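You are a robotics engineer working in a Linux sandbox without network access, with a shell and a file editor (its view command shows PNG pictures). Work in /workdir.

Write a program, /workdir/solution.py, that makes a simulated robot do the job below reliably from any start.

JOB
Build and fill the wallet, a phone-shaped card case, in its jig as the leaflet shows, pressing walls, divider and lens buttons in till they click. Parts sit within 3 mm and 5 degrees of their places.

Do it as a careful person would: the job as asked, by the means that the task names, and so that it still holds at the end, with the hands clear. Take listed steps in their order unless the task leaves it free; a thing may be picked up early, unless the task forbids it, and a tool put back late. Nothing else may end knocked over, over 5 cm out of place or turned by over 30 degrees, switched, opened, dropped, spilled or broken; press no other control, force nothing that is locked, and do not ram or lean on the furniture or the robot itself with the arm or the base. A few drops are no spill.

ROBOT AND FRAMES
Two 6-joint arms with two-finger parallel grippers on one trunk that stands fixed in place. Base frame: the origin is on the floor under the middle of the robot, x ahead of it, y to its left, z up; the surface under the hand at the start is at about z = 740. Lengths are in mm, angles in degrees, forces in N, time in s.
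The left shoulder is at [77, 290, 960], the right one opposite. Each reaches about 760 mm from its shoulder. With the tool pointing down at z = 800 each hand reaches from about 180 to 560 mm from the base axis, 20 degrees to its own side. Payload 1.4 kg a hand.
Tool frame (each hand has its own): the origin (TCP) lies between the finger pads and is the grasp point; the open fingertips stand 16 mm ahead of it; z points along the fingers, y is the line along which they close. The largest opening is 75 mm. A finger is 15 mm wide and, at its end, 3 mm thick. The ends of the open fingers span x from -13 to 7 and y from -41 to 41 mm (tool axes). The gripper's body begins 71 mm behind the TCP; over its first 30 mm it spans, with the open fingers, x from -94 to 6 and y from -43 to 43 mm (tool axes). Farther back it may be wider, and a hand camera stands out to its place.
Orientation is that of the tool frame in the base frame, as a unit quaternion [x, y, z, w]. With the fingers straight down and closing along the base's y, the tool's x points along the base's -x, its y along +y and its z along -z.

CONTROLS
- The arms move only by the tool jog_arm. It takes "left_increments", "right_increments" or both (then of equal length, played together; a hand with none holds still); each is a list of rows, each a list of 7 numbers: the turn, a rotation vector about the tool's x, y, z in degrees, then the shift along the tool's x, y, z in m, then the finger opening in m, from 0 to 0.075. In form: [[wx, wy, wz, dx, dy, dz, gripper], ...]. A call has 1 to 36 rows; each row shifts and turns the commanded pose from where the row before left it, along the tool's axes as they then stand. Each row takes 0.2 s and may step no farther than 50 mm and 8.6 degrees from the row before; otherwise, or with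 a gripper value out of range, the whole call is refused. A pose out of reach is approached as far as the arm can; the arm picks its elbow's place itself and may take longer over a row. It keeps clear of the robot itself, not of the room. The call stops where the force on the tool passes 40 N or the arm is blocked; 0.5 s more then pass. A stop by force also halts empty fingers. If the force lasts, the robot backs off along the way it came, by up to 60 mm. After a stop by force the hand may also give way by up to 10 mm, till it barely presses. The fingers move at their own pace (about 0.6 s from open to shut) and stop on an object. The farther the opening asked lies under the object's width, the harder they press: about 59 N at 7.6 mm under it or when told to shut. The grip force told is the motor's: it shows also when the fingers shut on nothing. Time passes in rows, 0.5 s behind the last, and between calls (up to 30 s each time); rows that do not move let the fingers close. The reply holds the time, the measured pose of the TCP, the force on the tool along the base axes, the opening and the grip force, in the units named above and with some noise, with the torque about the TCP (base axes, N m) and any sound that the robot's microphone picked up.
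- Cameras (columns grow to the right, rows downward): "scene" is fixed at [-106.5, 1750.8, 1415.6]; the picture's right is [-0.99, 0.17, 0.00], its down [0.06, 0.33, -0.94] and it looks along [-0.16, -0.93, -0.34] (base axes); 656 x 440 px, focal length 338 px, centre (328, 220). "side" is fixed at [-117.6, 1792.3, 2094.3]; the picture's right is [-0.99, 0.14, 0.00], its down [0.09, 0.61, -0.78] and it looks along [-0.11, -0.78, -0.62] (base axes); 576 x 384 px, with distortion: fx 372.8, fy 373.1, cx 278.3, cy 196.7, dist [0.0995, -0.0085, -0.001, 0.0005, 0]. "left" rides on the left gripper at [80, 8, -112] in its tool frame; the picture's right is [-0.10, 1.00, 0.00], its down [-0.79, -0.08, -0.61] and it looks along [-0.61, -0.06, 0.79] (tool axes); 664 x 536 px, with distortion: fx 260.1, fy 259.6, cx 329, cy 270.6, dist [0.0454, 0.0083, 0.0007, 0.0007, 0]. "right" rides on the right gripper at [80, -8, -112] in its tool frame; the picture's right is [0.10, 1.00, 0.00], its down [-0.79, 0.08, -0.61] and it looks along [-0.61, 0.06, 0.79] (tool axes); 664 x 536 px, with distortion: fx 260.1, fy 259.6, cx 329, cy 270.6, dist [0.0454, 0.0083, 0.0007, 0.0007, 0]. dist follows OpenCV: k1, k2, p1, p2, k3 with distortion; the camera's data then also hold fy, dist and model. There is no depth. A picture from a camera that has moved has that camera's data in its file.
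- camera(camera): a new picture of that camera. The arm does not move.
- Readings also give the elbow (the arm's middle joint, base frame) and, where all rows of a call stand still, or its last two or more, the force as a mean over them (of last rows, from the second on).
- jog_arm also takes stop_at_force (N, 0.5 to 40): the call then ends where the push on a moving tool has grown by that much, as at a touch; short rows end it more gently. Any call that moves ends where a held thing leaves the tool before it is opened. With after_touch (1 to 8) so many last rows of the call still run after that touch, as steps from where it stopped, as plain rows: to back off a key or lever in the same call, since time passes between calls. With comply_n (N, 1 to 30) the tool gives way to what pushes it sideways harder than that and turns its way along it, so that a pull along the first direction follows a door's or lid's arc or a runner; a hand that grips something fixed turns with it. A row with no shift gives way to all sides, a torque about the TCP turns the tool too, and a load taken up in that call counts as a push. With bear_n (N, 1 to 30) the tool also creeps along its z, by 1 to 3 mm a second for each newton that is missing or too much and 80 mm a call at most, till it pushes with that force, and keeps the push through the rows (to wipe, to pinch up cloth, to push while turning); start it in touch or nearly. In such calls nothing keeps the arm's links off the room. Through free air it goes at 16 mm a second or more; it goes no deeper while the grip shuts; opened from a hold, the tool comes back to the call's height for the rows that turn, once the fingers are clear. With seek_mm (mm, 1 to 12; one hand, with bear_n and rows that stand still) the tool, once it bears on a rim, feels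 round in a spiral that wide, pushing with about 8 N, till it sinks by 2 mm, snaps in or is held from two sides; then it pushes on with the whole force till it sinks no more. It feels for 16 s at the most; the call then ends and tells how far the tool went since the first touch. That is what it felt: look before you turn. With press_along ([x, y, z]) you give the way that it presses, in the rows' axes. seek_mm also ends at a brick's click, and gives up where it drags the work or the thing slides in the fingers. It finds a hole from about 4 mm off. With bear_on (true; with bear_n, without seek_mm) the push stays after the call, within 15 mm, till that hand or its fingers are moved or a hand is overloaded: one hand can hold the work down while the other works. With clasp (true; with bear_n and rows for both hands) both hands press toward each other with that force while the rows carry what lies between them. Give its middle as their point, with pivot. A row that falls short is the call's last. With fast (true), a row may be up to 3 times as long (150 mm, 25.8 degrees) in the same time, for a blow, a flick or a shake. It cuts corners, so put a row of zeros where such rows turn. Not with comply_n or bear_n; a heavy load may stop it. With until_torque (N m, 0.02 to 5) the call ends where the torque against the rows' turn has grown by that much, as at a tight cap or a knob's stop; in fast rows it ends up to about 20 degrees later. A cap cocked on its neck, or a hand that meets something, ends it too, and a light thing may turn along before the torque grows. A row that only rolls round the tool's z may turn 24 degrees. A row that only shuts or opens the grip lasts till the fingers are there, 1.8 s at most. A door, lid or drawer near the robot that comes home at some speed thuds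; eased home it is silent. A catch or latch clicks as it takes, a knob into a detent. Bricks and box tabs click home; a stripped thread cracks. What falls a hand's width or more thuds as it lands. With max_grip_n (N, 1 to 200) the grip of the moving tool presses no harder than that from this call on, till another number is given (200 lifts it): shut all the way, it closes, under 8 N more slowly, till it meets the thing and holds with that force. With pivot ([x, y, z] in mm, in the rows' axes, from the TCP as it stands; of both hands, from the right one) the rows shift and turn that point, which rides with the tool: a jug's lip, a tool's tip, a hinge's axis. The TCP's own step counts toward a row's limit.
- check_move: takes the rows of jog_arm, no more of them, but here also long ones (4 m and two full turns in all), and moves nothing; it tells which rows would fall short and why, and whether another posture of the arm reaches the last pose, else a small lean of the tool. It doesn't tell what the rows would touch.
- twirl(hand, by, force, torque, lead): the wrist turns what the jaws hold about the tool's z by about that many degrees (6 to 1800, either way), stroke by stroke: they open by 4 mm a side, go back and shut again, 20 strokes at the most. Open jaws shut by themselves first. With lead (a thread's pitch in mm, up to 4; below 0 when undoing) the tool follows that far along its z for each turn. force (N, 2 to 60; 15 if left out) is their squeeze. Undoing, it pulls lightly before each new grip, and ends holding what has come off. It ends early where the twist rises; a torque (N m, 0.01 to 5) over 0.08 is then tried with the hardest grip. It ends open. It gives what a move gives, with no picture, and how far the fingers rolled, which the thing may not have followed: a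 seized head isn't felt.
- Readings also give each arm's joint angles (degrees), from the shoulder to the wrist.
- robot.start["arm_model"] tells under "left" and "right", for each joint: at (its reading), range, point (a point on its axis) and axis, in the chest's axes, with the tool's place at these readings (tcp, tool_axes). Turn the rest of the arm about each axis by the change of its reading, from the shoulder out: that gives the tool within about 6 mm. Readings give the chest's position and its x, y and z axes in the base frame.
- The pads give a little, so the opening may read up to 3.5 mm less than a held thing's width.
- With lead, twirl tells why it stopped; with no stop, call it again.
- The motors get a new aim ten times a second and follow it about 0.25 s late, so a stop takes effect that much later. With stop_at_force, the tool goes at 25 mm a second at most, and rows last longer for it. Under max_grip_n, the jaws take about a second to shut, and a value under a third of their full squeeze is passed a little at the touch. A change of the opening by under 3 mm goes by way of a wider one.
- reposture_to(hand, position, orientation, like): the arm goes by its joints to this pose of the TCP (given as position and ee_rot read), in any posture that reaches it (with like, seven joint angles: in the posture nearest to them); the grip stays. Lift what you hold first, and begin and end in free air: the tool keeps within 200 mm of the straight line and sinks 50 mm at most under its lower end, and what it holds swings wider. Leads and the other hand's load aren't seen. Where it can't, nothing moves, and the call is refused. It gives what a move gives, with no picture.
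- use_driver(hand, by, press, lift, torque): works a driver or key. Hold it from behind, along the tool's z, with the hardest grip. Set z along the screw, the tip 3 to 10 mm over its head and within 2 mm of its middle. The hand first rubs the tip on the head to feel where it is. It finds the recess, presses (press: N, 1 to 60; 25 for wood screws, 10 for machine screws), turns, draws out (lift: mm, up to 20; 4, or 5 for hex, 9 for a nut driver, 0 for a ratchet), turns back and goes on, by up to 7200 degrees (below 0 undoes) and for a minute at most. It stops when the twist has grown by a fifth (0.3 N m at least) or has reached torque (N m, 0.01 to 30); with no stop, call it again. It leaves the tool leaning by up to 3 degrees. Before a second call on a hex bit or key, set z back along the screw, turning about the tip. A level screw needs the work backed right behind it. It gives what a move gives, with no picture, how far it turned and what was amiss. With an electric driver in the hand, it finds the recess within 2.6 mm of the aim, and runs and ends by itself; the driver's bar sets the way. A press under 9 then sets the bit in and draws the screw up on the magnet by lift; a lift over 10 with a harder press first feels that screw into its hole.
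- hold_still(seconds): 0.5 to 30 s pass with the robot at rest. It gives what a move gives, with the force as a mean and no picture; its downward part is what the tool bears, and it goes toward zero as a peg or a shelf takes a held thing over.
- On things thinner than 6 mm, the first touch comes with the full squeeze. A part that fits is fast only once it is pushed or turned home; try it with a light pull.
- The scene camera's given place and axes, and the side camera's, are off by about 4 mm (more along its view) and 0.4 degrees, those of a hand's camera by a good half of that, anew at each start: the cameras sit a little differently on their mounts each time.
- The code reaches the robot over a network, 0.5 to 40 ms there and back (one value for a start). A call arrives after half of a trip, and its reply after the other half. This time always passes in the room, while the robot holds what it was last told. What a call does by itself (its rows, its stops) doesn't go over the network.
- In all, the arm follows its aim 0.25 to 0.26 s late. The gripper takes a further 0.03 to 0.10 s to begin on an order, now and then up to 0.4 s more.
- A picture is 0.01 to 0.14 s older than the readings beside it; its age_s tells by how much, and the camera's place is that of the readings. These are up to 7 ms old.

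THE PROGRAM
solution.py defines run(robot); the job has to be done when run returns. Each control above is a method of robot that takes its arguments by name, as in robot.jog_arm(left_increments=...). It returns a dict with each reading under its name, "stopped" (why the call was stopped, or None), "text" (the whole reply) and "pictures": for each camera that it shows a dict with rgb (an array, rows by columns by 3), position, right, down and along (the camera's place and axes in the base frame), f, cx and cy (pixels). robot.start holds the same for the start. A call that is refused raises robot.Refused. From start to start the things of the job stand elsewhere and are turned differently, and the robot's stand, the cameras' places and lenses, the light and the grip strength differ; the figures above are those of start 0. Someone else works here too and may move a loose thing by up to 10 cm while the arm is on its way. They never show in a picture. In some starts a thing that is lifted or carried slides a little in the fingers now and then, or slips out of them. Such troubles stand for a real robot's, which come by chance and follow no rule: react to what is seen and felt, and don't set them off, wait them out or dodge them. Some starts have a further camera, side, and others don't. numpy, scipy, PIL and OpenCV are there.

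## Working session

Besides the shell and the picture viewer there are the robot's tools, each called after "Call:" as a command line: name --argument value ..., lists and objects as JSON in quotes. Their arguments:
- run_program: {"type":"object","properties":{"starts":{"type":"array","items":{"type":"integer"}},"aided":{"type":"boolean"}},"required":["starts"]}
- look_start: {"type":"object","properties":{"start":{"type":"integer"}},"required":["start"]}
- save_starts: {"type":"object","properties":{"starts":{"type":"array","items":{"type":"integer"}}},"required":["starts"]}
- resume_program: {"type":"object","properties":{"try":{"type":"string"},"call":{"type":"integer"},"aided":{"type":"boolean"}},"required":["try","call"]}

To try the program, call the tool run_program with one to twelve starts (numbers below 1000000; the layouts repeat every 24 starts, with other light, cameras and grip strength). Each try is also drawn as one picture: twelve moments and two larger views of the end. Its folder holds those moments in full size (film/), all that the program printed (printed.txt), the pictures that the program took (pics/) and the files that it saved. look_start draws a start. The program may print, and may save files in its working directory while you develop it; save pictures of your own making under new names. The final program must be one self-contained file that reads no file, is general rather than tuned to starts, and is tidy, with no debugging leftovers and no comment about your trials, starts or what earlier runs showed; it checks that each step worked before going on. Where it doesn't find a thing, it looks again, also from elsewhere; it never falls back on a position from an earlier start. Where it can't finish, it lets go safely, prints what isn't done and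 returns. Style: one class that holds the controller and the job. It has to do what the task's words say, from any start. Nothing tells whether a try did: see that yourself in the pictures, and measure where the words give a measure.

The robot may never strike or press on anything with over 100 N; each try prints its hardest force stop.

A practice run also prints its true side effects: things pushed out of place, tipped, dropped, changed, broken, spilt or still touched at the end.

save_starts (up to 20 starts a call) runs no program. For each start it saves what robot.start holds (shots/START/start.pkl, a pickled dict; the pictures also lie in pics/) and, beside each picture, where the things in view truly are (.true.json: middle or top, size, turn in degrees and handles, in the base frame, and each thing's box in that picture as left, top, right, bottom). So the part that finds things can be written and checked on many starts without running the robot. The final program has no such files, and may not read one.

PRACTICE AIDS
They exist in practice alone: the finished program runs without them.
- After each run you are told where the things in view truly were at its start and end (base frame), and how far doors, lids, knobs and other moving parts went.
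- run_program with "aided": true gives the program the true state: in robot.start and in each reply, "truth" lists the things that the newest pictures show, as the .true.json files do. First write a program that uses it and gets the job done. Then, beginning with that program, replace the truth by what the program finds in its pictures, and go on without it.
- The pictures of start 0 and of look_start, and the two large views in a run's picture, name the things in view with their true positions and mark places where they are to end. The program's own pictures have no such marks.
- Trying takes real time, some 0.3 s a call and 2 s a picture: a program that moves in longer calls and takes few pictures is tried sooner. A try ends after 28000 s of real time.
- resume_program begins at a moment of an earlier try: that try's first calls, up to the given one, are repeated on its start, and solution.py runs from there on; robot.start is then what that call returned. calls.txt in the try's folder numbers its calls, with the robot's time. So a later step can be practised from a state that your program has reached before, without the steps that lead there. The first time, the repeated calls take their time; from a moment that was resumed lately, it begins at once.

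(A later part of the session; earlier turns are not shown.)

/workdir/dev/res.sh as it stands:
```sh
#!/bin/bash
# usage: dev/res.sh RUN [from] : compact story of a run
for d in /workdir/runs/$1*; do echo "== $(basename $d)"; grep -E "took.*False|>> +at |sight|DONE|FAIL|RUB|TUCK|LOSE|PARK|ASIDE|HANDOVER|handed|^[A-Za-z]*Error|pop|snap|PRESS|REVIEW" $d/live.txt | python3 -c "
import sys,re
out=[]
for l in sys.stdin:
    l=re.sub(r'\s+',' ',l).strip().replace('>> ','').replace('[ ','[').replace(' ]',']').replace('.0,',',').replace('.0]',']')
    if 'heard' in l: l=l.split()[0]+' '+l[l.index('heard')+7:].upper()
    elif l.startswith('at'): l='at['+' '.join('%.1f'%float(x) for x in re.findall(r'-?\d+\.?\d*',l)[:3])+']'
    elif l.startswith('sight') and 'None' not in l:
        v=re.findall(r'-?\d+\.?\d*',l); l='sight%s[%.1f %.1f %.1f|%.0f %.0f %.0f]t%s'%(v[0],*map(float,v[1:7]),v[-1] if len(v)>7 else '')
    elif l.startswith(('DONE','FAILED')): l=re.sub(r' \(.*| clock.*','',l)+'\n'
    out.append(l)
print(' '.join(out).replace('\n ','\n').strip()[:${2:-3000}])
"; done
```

```bash
cd /workdir; wc -l src/*.py; dev/res.sh 042 | tail -60
```

```text
   184 src/a_geom.py
   111 src/b_parts.py
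   198 src/c_vision.py
   159 src/c_wsearch.py
   136 src/d_arm.py
   143 src/d_grasp.py
   372 src/e_ctrl.py
   127 src/f_find.py
   166 src/f_plan.py
   497 src/g_job.py
  2093 total
== 042_start109
at[3.0 2.1 5.5] at[3.0 1.5 5.5] at[2.4 1.7 5.5] at[2.0 1.8 5.5] at[3.0 2.6 5.9] at[2.7 1.7 5.8] at[2.3 3.1 5.9] at[2.0 2.9 5.8] at[2.1 1.0 5.5] at[1.7 1.1 5.5] at[1.4 2.4 5.7] at[2.2 1.5 5.6] ASIDE 203 PARK 233 divider at[-0.1 -0.0 -2.4] sight291[0.3 0.3 0.3|0 0 0]t DONE 291 insert
sight322[0.2 -0.2 0.2|1 1 -0]t DONE 322 red sim
sight356[0.5 0.1 0.3|2 -1 1]t DONE 356 green sim
sight404[1.5 0.7 0.4|-2 -7 -0]t TUCK 404 0 sight423[0.9 0.5 0.3|-2 -6 -0]t TUCK 423 0 sight442[-0.7 0.4 -0.2|-2 -0 -1]t DONE 442 eject pin
465 SNAP 467 POP DONE 468 divider
PRESS 468 divider 475 SNAP PARK 481 near long wall HANDOVER 519 handed 536 right 550 SNAP DONE 553 far long wall
583 SNAP DONE 586 near long wall
at[-0.6 -0.3 -1.2] 618 SNAP DONE 621 grey end wall
PARK 625 white end wall 673 SNAP DONE 676 white end wall
sight703[0.2 0.3 -0.0|-0 0 0]t DONE 703 yellow card
sight732[0.1 -0.1 0.3|0 0 -0]t DONE 732 purple card
REVIEW 732 PRESS 732 white end wall PRESS 744 grey end wall PRESS 752 near long wall PRESS 759 far long wall PRESS 769 divider sight785[-0.5 -0.7 0.0|-1 1 0]t sight793[-0.5 -0.7 0.1|1 1 -0]t sight801[-0.1 0.4 -0.3|-2 -2 -1]t PARK 801 near lens LOSE 808 near lens took 808 False gap 30.2 at[0.5 -0.7 -1.1] sight840[0.2 -0.1 -0.1|0 -0 -0]t DONE 840 cover
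876 SNAP DONE 879 far lens
PARK 908 near lens RUB 908 near lens [12.43 32.72] PARK 914 near lens RUB 914 near lens [12.37 32.74] PARK 920 near lens RUB 920 near lens [12.42 32.72] PARK 926 near lens RUB 926 near lens [12.42 32.72] PARK 932 near lens RUB 932 near lens [12.44 32.71] PARK 938 near lens RUB 938 near lens [12.43 32.72] PARK 944 near lens RUB 944 near lens [12.43 32.72] PARK 950 near lens RUB 950 near lens [12.45 32.71] PARK 956 near lens RUB 956 near lens [12.4 32.73] PARK 962 near lens RUB 962 near lens [12.42 32.72] FAILED 962 near lens
== 042_start110
PARK 36 white end wall at[0.2 -0.6 -2.0] sight97[0.0 -0.1 0.7|0 1 0]t DONE 97 insert
sight134[0.5 0.1 0.1|0 -1 -1]t DONE 134 red sim
sight168[-1.7 -0.4 1.0|-1 3 -1]t TUCK 168 0 sight189[-1.4 -0.5 0.9|-1 3 -2]t TUCK 189 0 sight209[0.2 3.2 1.0|6 0 3]t TUCK 209 1 sight226[-0.0 0.4 0.3|1 -2 0]t DONE 226 green sim
sight261[0.8 0.1 0.5|-1 -6 -0]t TUCK 261 0 sight282[-0.4 0.1 -0.2|-0 0 2]t DONE 282 eject pin
308 SNAP 310 POP DONE 311 divider
PRESS 311 divider 319 SNAP 353 SNAP DONE 356 far long wall
388 SNAP DONE 391 near long wall
at[0.9 -0.2 0.5] at[0.5 0.0 0.3] at[-0.3 0.1 0.3] at[0.7 -0.6 0.1] 468 SNAP DONE 471 grey end wall
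502 SNAP DONE 505 white end wall
sight536[-0.4 0.1 0.1|-0 0 0]t DONE 536 yellow card
sight563[-0.4 0.0 0.3|-0 0 -0]t DONE 563 purple card
REVIEW 563 PRESS 563 white end wall PRESS 571 grey end wall PRESS 580 near long wall PRESS 587 far long wall PRESS 595 divider sight612[-0.4 0.2 -0.0|1 -1 -1]t sight620[-0.6 0.6 0.1|2 -1 -0]t sight628[0.1 0.3 -0.2|-1 0 3]t at[0.2 -0.7 -1.9] sight657[0.2 -0.1 -0.2|0 0 0]t DONE 657 cover
685 SNAP DONE 688 far lens
714 SNAP, POP DONE 717 near lens
PRESS 717 white end wall 724 SNAP REVIEW 728 PRESS 728 white end wall PRESS 735 grey end wall PRESS 744 near long wall PRESS 753 far long wall PRESS 760 near lens 766 POP PRESS 767 far lens PRESS 775 white end wall 780 SNAP sight789[0.2 -0.3 -0.3|0 -0 -0]t
```

```bash
cd /workdir; cat src/g_job.py
```

```text
    # ------------------------------------------------------------ touching down

    def height(self, arm, hold, goal):
        return (self.tool(arm) @ hold)[2, 3] - goal[2, 3]

    def land(self, arm, hold, goal, within, newtons, passing=None):
        """Lines a frame on the tool up over a goal, lowers it there and presses. With the shoulder doing that alone,
        the other joints stay stuck and the tool keeps its course. Something that stands beside the goal is passed
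        farther out; a wrist joint then steers in. Gives the aim that lifts the tool again."""
        within, point = np.r_[within[:2], 1, 1.5, 1.5, within[2]], hold[:3, 3]
        J, (outward, clear) = self.jacobian(arm, point), passing or (np.zeros(2), 0)
        lift = np.eye(6)[1] / J[2, 1]
        effect = outward @ (J - np.outer(J @ lift, J[2]))[:2]
        joint = 4 if abs(effect[4]) > abs(effect[3]) / 2.2 else 3
        steer = np.eye(6)[joint] / effect[joint] if passing else np.zeros(6)
        swerve = steer * min(0, clear * outward @ (J @ lift)[:2] - 2)

        def landing(move):
            return nudge(self.tool(arm) @ hold, J @ (move - (self.height(arm, hold, goal) + J[2] @ move) * lift))

        def miss():
            low_or_high = not clear + 2 < self.height(arm, hold, goal) < clear + 13
            return np.abs(offset(inv(goal) @ landing(swerve), np.eye(4)) / within).max() + 9 * low_or_high

        def lined_up():
            q = self.joints(arm, goal @ inv(hold)) - swerve
            over = (arm.q[1] - q[1]) / lift[1]
            return q + lift * (over if clear + 3.5 < over < clear + 11 else clear + 8)

        self.converge(arm, miss, lined_up, point, 20)
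        start, raised = arm.aim - np.sign(lift) * FRICTION, arm.aim + np.sign(lift) * (FRICTION + .5)
        if passing:
            low = start - (self.height(arm, hold, goal) - clear + 2) * lift
            self.jog(arm, [start, (start + low) / 2, low, low])
            self.look(arm)
            if not self.sink(arm, hold, shift(z=clear - 1) @ goal, lift):
                return raised
            start, drawn = arm.aim, 0
            for _ in range(4):
                astray = outward @ (landing(np.zeros(6)) - goal)[:2, 3]
                if abs(astray) > .35:
                    way = np.sign(-astray * steer)
                    start, drawn = start - .8 * astray * steer + (way - drawn) * FRICTION, way
                    self.jog(arm, [start, start])
        low, press = start - self.height(arm, hold, goal) * lift, self.push(arm, newtons, point)
        self.jog(arm, [start, (start + low) / 2, low, low + press / 2, low + press])
        self.sink(arm, hold, shift(z=.6) @ goal, lift)
        return raised

    def sink(self, arm, hold, goal, lift):
        """Lowers the aim step by step till a frame on the tool is down at a goal. False where it stops short of that."""
        heights = [np.inf, np.inf, self.height(arm, hold, goal)]
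        while 0 < heights[-1] < heights[-3] - .4 and arm.aim_known:
            self.jog(arm, [arm.aim - 1.4 * lift] * 2)
            heights.append(self.height(arm, hold, goal))
        return heights[-1] < .5

    def press(self, arm, point, clicks):
        """Pushes harder with a point of the tool, by up to 6 N, till more than so many clicks have been heard."""
        for _ in range(3):
            if self.clicks == clicks:
                self.jog(arm, [arm.aim + self.push(arm, 2, point)] * 2)

    def unload(self, arm):
        self.jog(arm, [arm.q + arm.lag] * 2)

    def rise(self, arm, mm=25):
        self.glide(arm, shift(z=mm) @ self.tool(arm), 5)

    # ------------------------------------------------------------ taking and putting

    def holding(self, arm, width):
        return width - 4 < arm.gap < width + 4 and arm.gap > 1.2

    def ease_shut(self, arm, opening, enough):
        for _ in range(4):
            if arm.gap > enough:
                self.set_opening(arm, opening, max_grip_n=6)

    def close_on(self, arm, part, grasp):
        """Shuts the fingers on a part, slowly. They centre and square it; the rest of its pose stays as it was."""
        part.landmark = part.on_stand = part.examined = False
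        self.overview = []
        self.ease_shut(arm, grasp.width - 3, grasp.width + .5)
        if arm.gap < grasp.width - 2:
            return False
        d = offset(inv(self.tool(arm)) @ part.pose @ grasp.grip, grasp.hold @ grasp.grip)
        self.set_opening(arm, 0, max_grip_n=HANDLING[part.kind].grip)
        if not self.holding(arm, grasp.width):
            return False
        arm.held, arm.grasp = part, grasp
        arm.hold = nudge(grasp.hold @ grasp.grip, d * (1, 0, 1, 0, 1, 0)) @ inv(grasp.grip)
        return True

    def respin(self, part, grasp, pose):
        """Of a part's equal poses, takes the one that this grasp at this tool pose means."""
        part.pose = min((part.pose @ spin for spin in spins(part)), key=lambda T: norm(offset(T, pose @ grasp.hold)[3:]))

    def take(self, part, way):
        """Picks a part up. False where it isn't where it was seen or the fingers miss it. A flat part is gripped from
        below its rim if it lies high enough for that; else the fingertips are set down beside it."""
        arm, grasp, flat = way.arm, way.grasp, HANDLING[part.kind].flat
        self.respin(part, grasp, way.take.pose)
        relative, arm.opening = inv(part.pose) @ way.take.pose, way.take.opening
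        self.rest(self.other(arm))
        if not self.travel(arm, shift(z=18) @ way.take.pose):
            return False
        part.landmark = False
        if not self.confirm(part, self.look(arm)):
            return False
        part.landmark, pose = True, part.pose @ relative
        along, across, hand = min(3, 1 + part.shape.hi[0] / 15), way.take.spare / 5, apply(pose, hand_points(arm.opening))
        self.glide(arm, shift(z=4) @ pose, 5)
        self.look(arm)
        if not flat:
            self.settle(arm, pose, (along, across, 1, 2.5, 2.5, 2.5))
        elif (hand[:, 2] - heights(hand, self.things(part))).min() > 3:
            pose = shift(z=-1.3 if part.kind == 'pin' else -2) @ pose
            self.settle(arm, pose, (along, across, .6, 60 / arm.opening, 2.5, 2.5))
        else:
            tips = grasp.hold @ grasp.grip
            self.land(arm, tips, shift(z=-.3) @ pose @ tips, (along, across, 2), 2)
        miss = offset(self.tool(arm) @ TIP, pose @ TIP)
        placed = norm(miss[:3]) < 5.5 and abs(miss[:3] @ pose[:3, 1]) < 3.5 and miss[2] < 1.5 - .4 * flat and norm(miss[3:]) < 6
        if placed and self.close_on(arm, part, grasp):
            self.rise(arm, 22)
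            return self.measure(arm)
        part.landmark = part.examined = False
        if flat and arm.gap < grasp.width - 2:
            self.rise(arm)
        else:
            self.let_go(arm, way.take.opening)
        return False

    def let_go(self, arm, opening):
        """Opens the fingers, a little at least, and rises. They may overshoot, and catch something on their way back."""
        arm.held = None
        self.set_opening(arm, max(opening, arm.gap + 5))
        if arm.squeeze > 4:
            self.set_opening(arm, arm.gap + 10)
        self.rise(arm)

    def still_held(self, arm):
        if not self.holding(arm, arm.grasp.width):
            part, arm.held = arm.held, None
            self.lose(part)
            self.set_opening(arm, 20)
        return arm.held is not None

    def measure(self, arm, watched=False, doubtful=False):
        """Finds how the part lies in the fingers; False if it is gone. If watched, the other hand's camera helps."""
        if not self.still_held(arm):
            return False
        views, sights = [], [unit(self.tool(arm)[:3, 1] * side + (0, 0, .9)) for side in (-1, 1)]
        for distance in (190, 250) if watched else ():
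            views = views or trusted([self.inspect(middle(arm.held), distance, [self.other(arm)], sights)])
        self.fit_hold(arm, views + [self.look(arm)], doubtful)
        self.rest(self.other(arm))
        return self.still_held(arm)

    def fit_hold(self, arm, views, doubtful):
        """Fits the held part to the views, of which the last is the hand's own. That one can't tell a slide along its
        line of sight. A second one can; but a small slide counts only where the hold is doubtful."""
        part, axes = arm.held, frame(R=self.tool(arm)[:3, :3])
        fit = self.refit(part, views[-1:], stiffness(axes, (1.5, .4, .15), (.7, .4, .7)), (4, 3, 2, 1.5, 1.2, 1.2))
        if len(views) > 1:
            free = self.refit(part, views, stiffness(axes, (1.8, .5, 1.8), (.8, 3, .8)))
            if free.share < .5:
                bias = 1.2 if doubtful else 2
                free = max([free] + self.slipped(arm, views), key=lambda f: f.share * f.count * (bias if f is free else 1))
            if doubtful or free.share > .4 and not near(free.pose @ arm.grasp.grip, fit.pose @ arm.grasp.grip, 2.8, 2.5):
                fit = free
        if fit.share > .4:
            part.pose, arm.hold = fit.pose, inv(self.tool(arm)) @ fit.pose
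        return fit.share > .4

    def slipped(self, arm, views):
        """Good fits of the held part in poses to which it may have slid, swung or been cocked, and still be between the pads."""
        part, tool = arm.held, self.tool(arm)
        belief = stiffness(frame(R=tool[:3, :3]), (4, .6, 3), (3, 6, 1.5))
        moves = [shift(x, 0, z) @ turn(y=swing) for x, z, swing in itertools.product((-6, 0, 6), (0, 4), (-20, -8, 0, 8, 20))]
        seeds = [tool @ TIP @ move @ inv(TIP) @ arm.hold for move in moves + [turn(x=-10), turn(x=10)]]
        fits = [fit_shape(part.shape, seed, views, self.things(part), (6, 4, 3, 2, 1.5, 1.2, 1.2), belief) for seed in seeds]
        pads = apply(tool, list(itertools.product((-6, 0, 6), [0], np.arange(6, FINGER_END, .5))))
        return [fit for fit in fits if fit.share > .5 and fit.count > 12
                and clearance(part.shape, apply(inv(fit.pose), pads)).min() < 0]

    def hand_over(self, way):
        """Passes the held part to the other hand. Gives the arm that holds it in the end, if any."""
        giver, taker, grasp = way.arm, self.other(way.arm), way.second
        part, taker.opening = giver.held, grasp.width + 14
        self.travel(giver, way.meeting @ inv(giver.hold))
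        if not self.measure(giver):
            return None
        self.travel(taker, part.pose @ inv(grasp.hold) @ shift(z=-70))
        for back in (30, 0):
            if not (self.fit_hold(giver, [self.look(taker), self.look(giver)], True) and self.still_held(giver)):
                self.glide(taker, self.tool(taker) @ shift(z=-40))
                self.rest(taker)
                return giver if giver.held else None
            self.glide(taker, part.pose @ inv(grasp.hold) @ shift(z=-back), 6)
        self.look(taker)
        self.settle(taker, part.pose @ inv(grasp.hold), np.array((1.2, 1.2, 1.2, 2, 2, 2)))
        giver.held = None
        if not self.close_on(taker, part, grasp):
            giver.held, taker.opening = part, grasp.width + 14
            giver, taker = taker, giver
        self.set_opening(giver, giver.gap + 14)
        self.glide(giver, self.tool(giver) @ shift(z=-60))
        self.rest(giver)
        return taker

    def lower_in(self, arm, goal):
        """Lowers the held part into its seat at this goal, and clicks it in if it is made for that. False where it
        meets the rim, None where it meets something far higher; it is then lifted again."""
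        part, handling, clicks = arm.held, HANDLING[arm.held.kind], self.clicks
        above = self.land(arm, arm.hold, goal @ shift(z=handling.lead), handling.aim, handling.push, squeeze_past(part))
        if self.clicks == clicks:
            self.follow(part.host, [self.look(arm)])
        miss = misplaced(part, seat_of(part))
        aside, sunk = np.abs(miss[:2]).max(), handling.lead - miss[2]
        if handling.clicks:
            if aside < min(.8 + sunk, 2.5):
                self.press(arm, arm.hold[:3, 3], clicks)
            good = self.clicks > clicks and sunk > -1.5
        else:
            good = aside < 2 and sunk > 1.2 if part.kind == 'insert' else aside < 1 and abs(miss[5]) < .7
        self.jog(arm, [arm.q + arm.lag if good else above] * 2)
        return good if sunk > -8 else None

    def hover_over(self, arm, goal):
        """Holds a thin part just over its seat at this goal, with the fingers clear of everything."""
        handling, fingers = HANDLING[arm.held.kind], apply(inv(arm.hold), hand_points(arm.gap))
        pose = shift(z=handling.lead - min(0, fingers[:, 2].min())) @ goal @ inv(arm.hold)
        return self.settle(arm, pose, np.r_[handling.aim[:2], 1.5, 2.5, 2.5, handling.aim[2]], arm.hold, 40, arm.held.host)

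    def put(self, arm, put):
        """Puts the held part in its seat. False where it doesn't go in; it is then still held, unless it was lost."""
        part, handling = arm.held, HANDLING[arm.held.kind]
        spin = inv(seat_of(part)) @ put.goal
        self.travel(arm, shift(z=handling.lead + 14) @ put.goal @ inv(arm.hold))
        for attempt, aside in enumerate(SEARCH):
            if not (self.measure(arm, True, attempt > 0 or part is self.cover) if attempt % 4 == 0 else self.still_held(arm)):
                return False
            if attempt == 0:
                self.follow(part.host, [self.look(arm)])
            goal = seat_of(part) @ spin
            if handling.flat:
                good = self.hover_over(arm, goal)
            else:
                good = self.lower_in(arm, goal @ shift(*np.multiply(aside, {'cover': 0, 'insert': .4}.get(part.kind, 1))))
            if good and self.still_held(arm):
                self.let_go(arm, put.opening)
                part.pose = seat_of(part) @ spin
                return True
            if good is None:
                break
        self.rise(arm, 15)
        return False

    def set_down(self, arm, put):
        """Sets the held part down on a free spot."""
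        part = arm.held
        self.travel(arm, shift(z=14) @ put.goal @ inv(arm.hold))
        if self.measure(arm):
            self.land(arm, arm.hold, put.goal, (3, 3, 5), 1)
            self.unload(arm)
            self.let_go(arm, put.opening)
            part.pose = put.goal

    def lay_aside(self, arm):
        """Sets the held part down wherever that is easiest; if it can't be laid level, as it hangs from a level hand."""
        part, grasp = arm.held, Record(hold=arm.hold, grip=arm.grasp.grip, width=arm.grasp.width)
        level = [turn(z=angle) @ DOWN @ arm.hold for angle in range(0, 360, 30)]
        for attitudes in (lying(part), level):
            put = self.best_putting(part, grasp, self.puttings(part, arm, grasp, self.spots(part, attitudes)))
            if put.cost < np.inf:
                return self.set_down(arm, put)
        self.let_go(arm, arm.gap + 10)

    def touch(self, part, grips, opening, within, newtons):
        """Sets the fingertips down in the handiest of these grips. Gives the arm, and the grip in its tool's frame."""
        options = []
        for arm, grip, tilt in itertools.product(self.arms, grips, (0, -7.5, 7.5, 15, 22.5, 30, 42, 55)):
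            pose = grip @ leaning(tilt)
            cramped = self.room(apply(shift(z=1) @ pose, hand_points(opening)), self.things(part)) < 0
            cost = awkward(pose) + self.strain(arm, pose) + (tilt / 15) ** 2 + 20 * cramped
            options.append((cost, arm, grip, pose))
        cost, arm, grip, pose = min(options, key=lambda option: option[0])
        if cost == np.inf:
            return None, None
        arm.opening, tips = opening, inv(pose) @ grip
        self.rest(self.other(arm))
        self.travel(arm, shift(z=12) @ pose)
        self.look(arm)
        self.land(arm, tips, grip, within, newtons)
        return arm, tips

    def rub(self, part, stroke):
        """Presses lightly on a part with shut fingertips and draws it by a stroke (x, y)."""
        place = apply(part.pose, (0, 0, part.shape.hi[2] / 2))
        top = shift(*place[:2], heights(place[None], [part])[0])
        arm, tips = self.touch(part, [top @ turn(z=angle) for angle in range(0, 360, 30)], 0., (2, 2, 5), 1.5)
        if arm:
            move = self.joints(arm, shift(*stroke) @ self.tool(arm)) - self.joints(arm, self.tool(arm))
            pull = np.degrees(unit(stroke) @ self.jacobian(arm, tips[:3, 3])[:2]) * 1.2 / 1000 / SPRING
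            move += pull + np.tanh(move / .05) * FRICTION / 2
            self.jog(arm, [arm.aim + share * move for share in (.4, .6, .8, 1, 1)])
            self.unload(arm)
            self.rise(arm)

    def tuck(self, part, miss, axis):
        """Closes the fingers across a pocket along one of its axes, so that one of them pushes a sim or the pin off
        the rim, and the other stays clear."""
        width, centre = (part.shape.hi - part.shape.lo)[axis], np.r_[miss[:2] / 2, POCKET]
        stroke = np.clip(miss[axis], -1.4, 1.4)
        centre[axis] = (part.shape.hi + part.shape.lo)[axis] / 2 + miss[axis] - stroke - 1.5 * np.sign(stroke)
        grips = [seat_of(part) @ shift(*centre) @ turn(z=90 * (axis - 1) + flip) for flip in (0, 180)]
        arm, _ = self.touch(part, grips, width + 2 * abs(stroke) + 5.5, (1.5, .45, 1.5), 1)
        if arm:
            self.ease_shut(arm, width + 2, width + 2.4)
            if arm.squeeze > 3:
                self.unload(arm)
                self.let_go(arm, 0)
            else:
                self.rise(arm)

    def covered(self):
        return self.cover.pose is not None and near(self.cover.pose, seat_of(self.cover), 9, 9)

    def press_home(self, part, firmly):
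        """Presses on a part that should be clicked in; on the cover, where that lies over it."""
        covered, clicks = self.covered() and part.kind != 'lens', self.clicks
        top = np.r_[part.pose[:2, 3], self.cover.pose[2, 3] + 4 if covered else part.pose[2, 3] + part.shape.hi[2]]
        turns = range(0, 360, 45 if covered or part.kind == 'lens' else 180)
        arm, tips = self.touch(part, [shift(*top) @ turn(z=heading(part.pose) + angle) for angle in turns], 0., (2, 1, 5), 2)
        if arm:
            if firmly:
                self.press(arm, tips[:3, 3], clicks)
            self.unload(arm)
            self.rise(arm)

    # ------------------------------------------------------------ the job

    def sight(self, part):
        """How far a part that was let go is off its seat; None where it isn't near. A small part's tilt shows only
        from low down."""
        part.landmark, place = False, middle(part)
        if part.kind in ('sim', 'pin'):
            views = [self.inspect(place, 160, sights=[unit(side * np.array(way) + (0, 0, .55)) for side in (-1, 1)])
                     for way in ((0, 0, 0), (1, 0, 0), (0, 1, 0))]
            views, free = trusted(views), ((2, 2, .6), (6, 6, 3))
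            self.last_views = views
        else:
            views, free = self.close_ups(place, 220 if part is self.cover else 160), ((2, 2, 1), 3)
        self.follow(part.host, views)
        seeds = [seat_of(part) @ shift(x, y) for x, y in ((0, 0), (3, 3), (-3, 3), (3, -3), (-3, -3))]
        fit = max((fit_shape(part.shape, seed, views, self.things(part), REACHES, stiffness(seed, *free)) for seed in seeds),
                  key=lambda f: f.share * f.count ** .25)
        if fit.share < .45:
            self.lose(part)
            return None
        part.pose = fit.pose
        return misplaced(part, seat_of(part))

    def seated(self, part, patience):
        """Checks by sight that a part sits in its seat. A flat one that is close is moved there; any other gets a
        second look."""
        handling, small, tucked = HANDLING[part.kind], part.kind in ('sim', 'pin'), np.zeros(2)
        (mm, degrees), looks = handling.fit, 8 if handling.flat else 2
        for attempt in range(looks):
            if part is self.cover:
                self.secure()
            miss = self.sight(part)
            if miss is None or norm(miss[:3]) > (6 if small else 9):
                return False
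            signs = on_rim(part, miss) - min(.3 * tucked.sum() + .15 * patience, 1)
            if norm(miss[:3]) < mm + .05 * patience and norm(miss[3:]) < degrees and not (small and signs.max() > -.5):
                part.pose = seat_of(part) @ shift(*miss[:2]) @ turn(z=miss[5])
                return True
            if small and attempt < looks - 1:
                axis = (signs - tucked / 2).argmax()
                tucked[axis] += 1
                self.tuck(part, miss, axis)
            elif handling.flat and attempt < looks - 1:
                self.rub(part, -seat_of(part)[:2, :2] @ miss[:2])
        return False

    def secure(self, thorough=False):
        """A clicked part pops loose at a light knock from the side. For each pop, the parts are pressed till one clicks
        again; where none does, they are looked at, and one that is out of its seat is to be put in anew. Two pops may
        be heard as one, so a thorough round presses all parts."""
        fast = [part for part in self.parts if part.done and HANDLING[part.kind].clicks]
        for attempt, part in itertools.product(range(5), sorted(fast[::-1], key=lambda part: part.kind == 'lens')):
            self.clicks = min(self.clicks, self.pops + sum(other.done for other in fast))
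            if self.clicks - self.pops == sum(other.done for other in fast) and not (thorough and attempt == 0):
                return
            if attempt == 2 and (part.kind == 'lens' or not self.covered()):
                part.done = part.landmark = self.seated(part, 0)
            elif part.done and not (self.covered() and part.name == 'divider'):
                self.press_home(part, attempt % 2)

    def park(self, part):
        """Sets a part down where it is out of the way and easy to take. One that can't be taken is drawn toward
        its seat, or toppled if it stands on its head."""
        if self.examine(part):
            way = self.plan_parking(part)
            if way.cost == np.inf:
                stroke = (seat_of(part) - part.pose)[:2, 3]
                stroke *= 35 / max(35, norm(stroke))
                if lean(part.pose) > 135:
                    stroke = 12 * part.pose[:2, 1] * np.sign(stroke @ part.pose[:2, 1])
                self.rub(part, stroke)
                part.pose, part.examined, part.on_stand, self.overview = shift(*stroke / 2) @ part.pose, False, False, []
            elif self.take(part, way):
                self.set_down(way.arm, way.put)

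    def bring(self, part):
        """Takes a part one stage toward its seat. True once it has been let go there."""
        way = self.plan_to_seat(part)
        if way.cost == np.inf:
            self.park(part)
        elif way.take.blockers + way.put.blockers:
            self.park((way.take.blockers + way.put.blockers)[0])
        elif self.take(part, way):
            arm = self.hand_over(way) if way.second else way.arm
            if arm and (arm is not way.arm) == bool(way.second) and self.put(arm, way.put):
                return True
            if arm and arm.held:
                self.lay_aside(arm)
                for other in self.loose(part):
                    other.pose, other.examined = None, False
                part.upset, self.overview = True, []
                self.take_stock()
        return False

    def install(self, part):
        """Brings a part to its seat, unless it has just fallen there, till it is heard or seen to sit."""
        clicks, there = HANDLING[part.kind].clicks, False
        for attempt in range(10):
            if not self.examine(part):
                return False
            there = not (there or clicks) and near(part.pose, seat_of(part), 6, 12) or self.bring(part)
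            part.done = there and (clicks or self.seated(part, attempt))
            if part.done:
                part.landmark = True
                return True
            part.examined = part.examined and not there
        return False

    def prepare(self):
        if not all(self.find_board(arm) for arm in self.arms):
            return False
        for arm in self.arms:
            self.calibrate(arm)
        self.take_stock()
        return True

    def review(self):
        """Before the cover goes on and at the end: makes sure of all that is in so far and can still be seen."""
        self.secure(thorough=self.pops > self.reviewed_pops)
        self.reviewed_pops = self.pops
        for part in self.parts:
            if part.done and (part.kind == 'cover' or part.kind in ('sim', 'pin') and not self.cover.done):
                part.done = part.landmark = self.seated(part, 4)
        self.secure()

    def build(self):
        """Puts the parts in, in the leaflet's order."""
        for _ in range(2 * len(self.parts)):
            if all(part.done for part in self.parts) or next(p for p in self.parts if not p.done) is self.cover:
                self.review()
            waiting = [part for part in self.parts if not part.done]
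            if not waiting or not self.install(waiting[0]):
                return
            self.secure()

    def withdraw(self):
        for arm in sorted(self.arms, key=lambda arm: arm.held is None):
            if arm.held:
                self.lay_aside(arm)
            self.rest(arm)

    def work(self):
        """Does the job, and tells what is left of it."""
        try:
            if self.prepare():
                self.build()
        except self.robot.Refused as refusal:
            print('A move was refused:', refusal)
            for arm in self.arms:
                self.forget_aim(arm)
        self.withdraw()
        missing = [part.name for part in self.parts if not part.done]
        missing += ['a part that popped loose'] * (self.clicks - self.pops < sum(HANDLING[p.kind].clicks and p.done for p in self.parts))
        print('Not done: ' + ', '.join(missing) if missing else 'The wallet is built and filled.')
```

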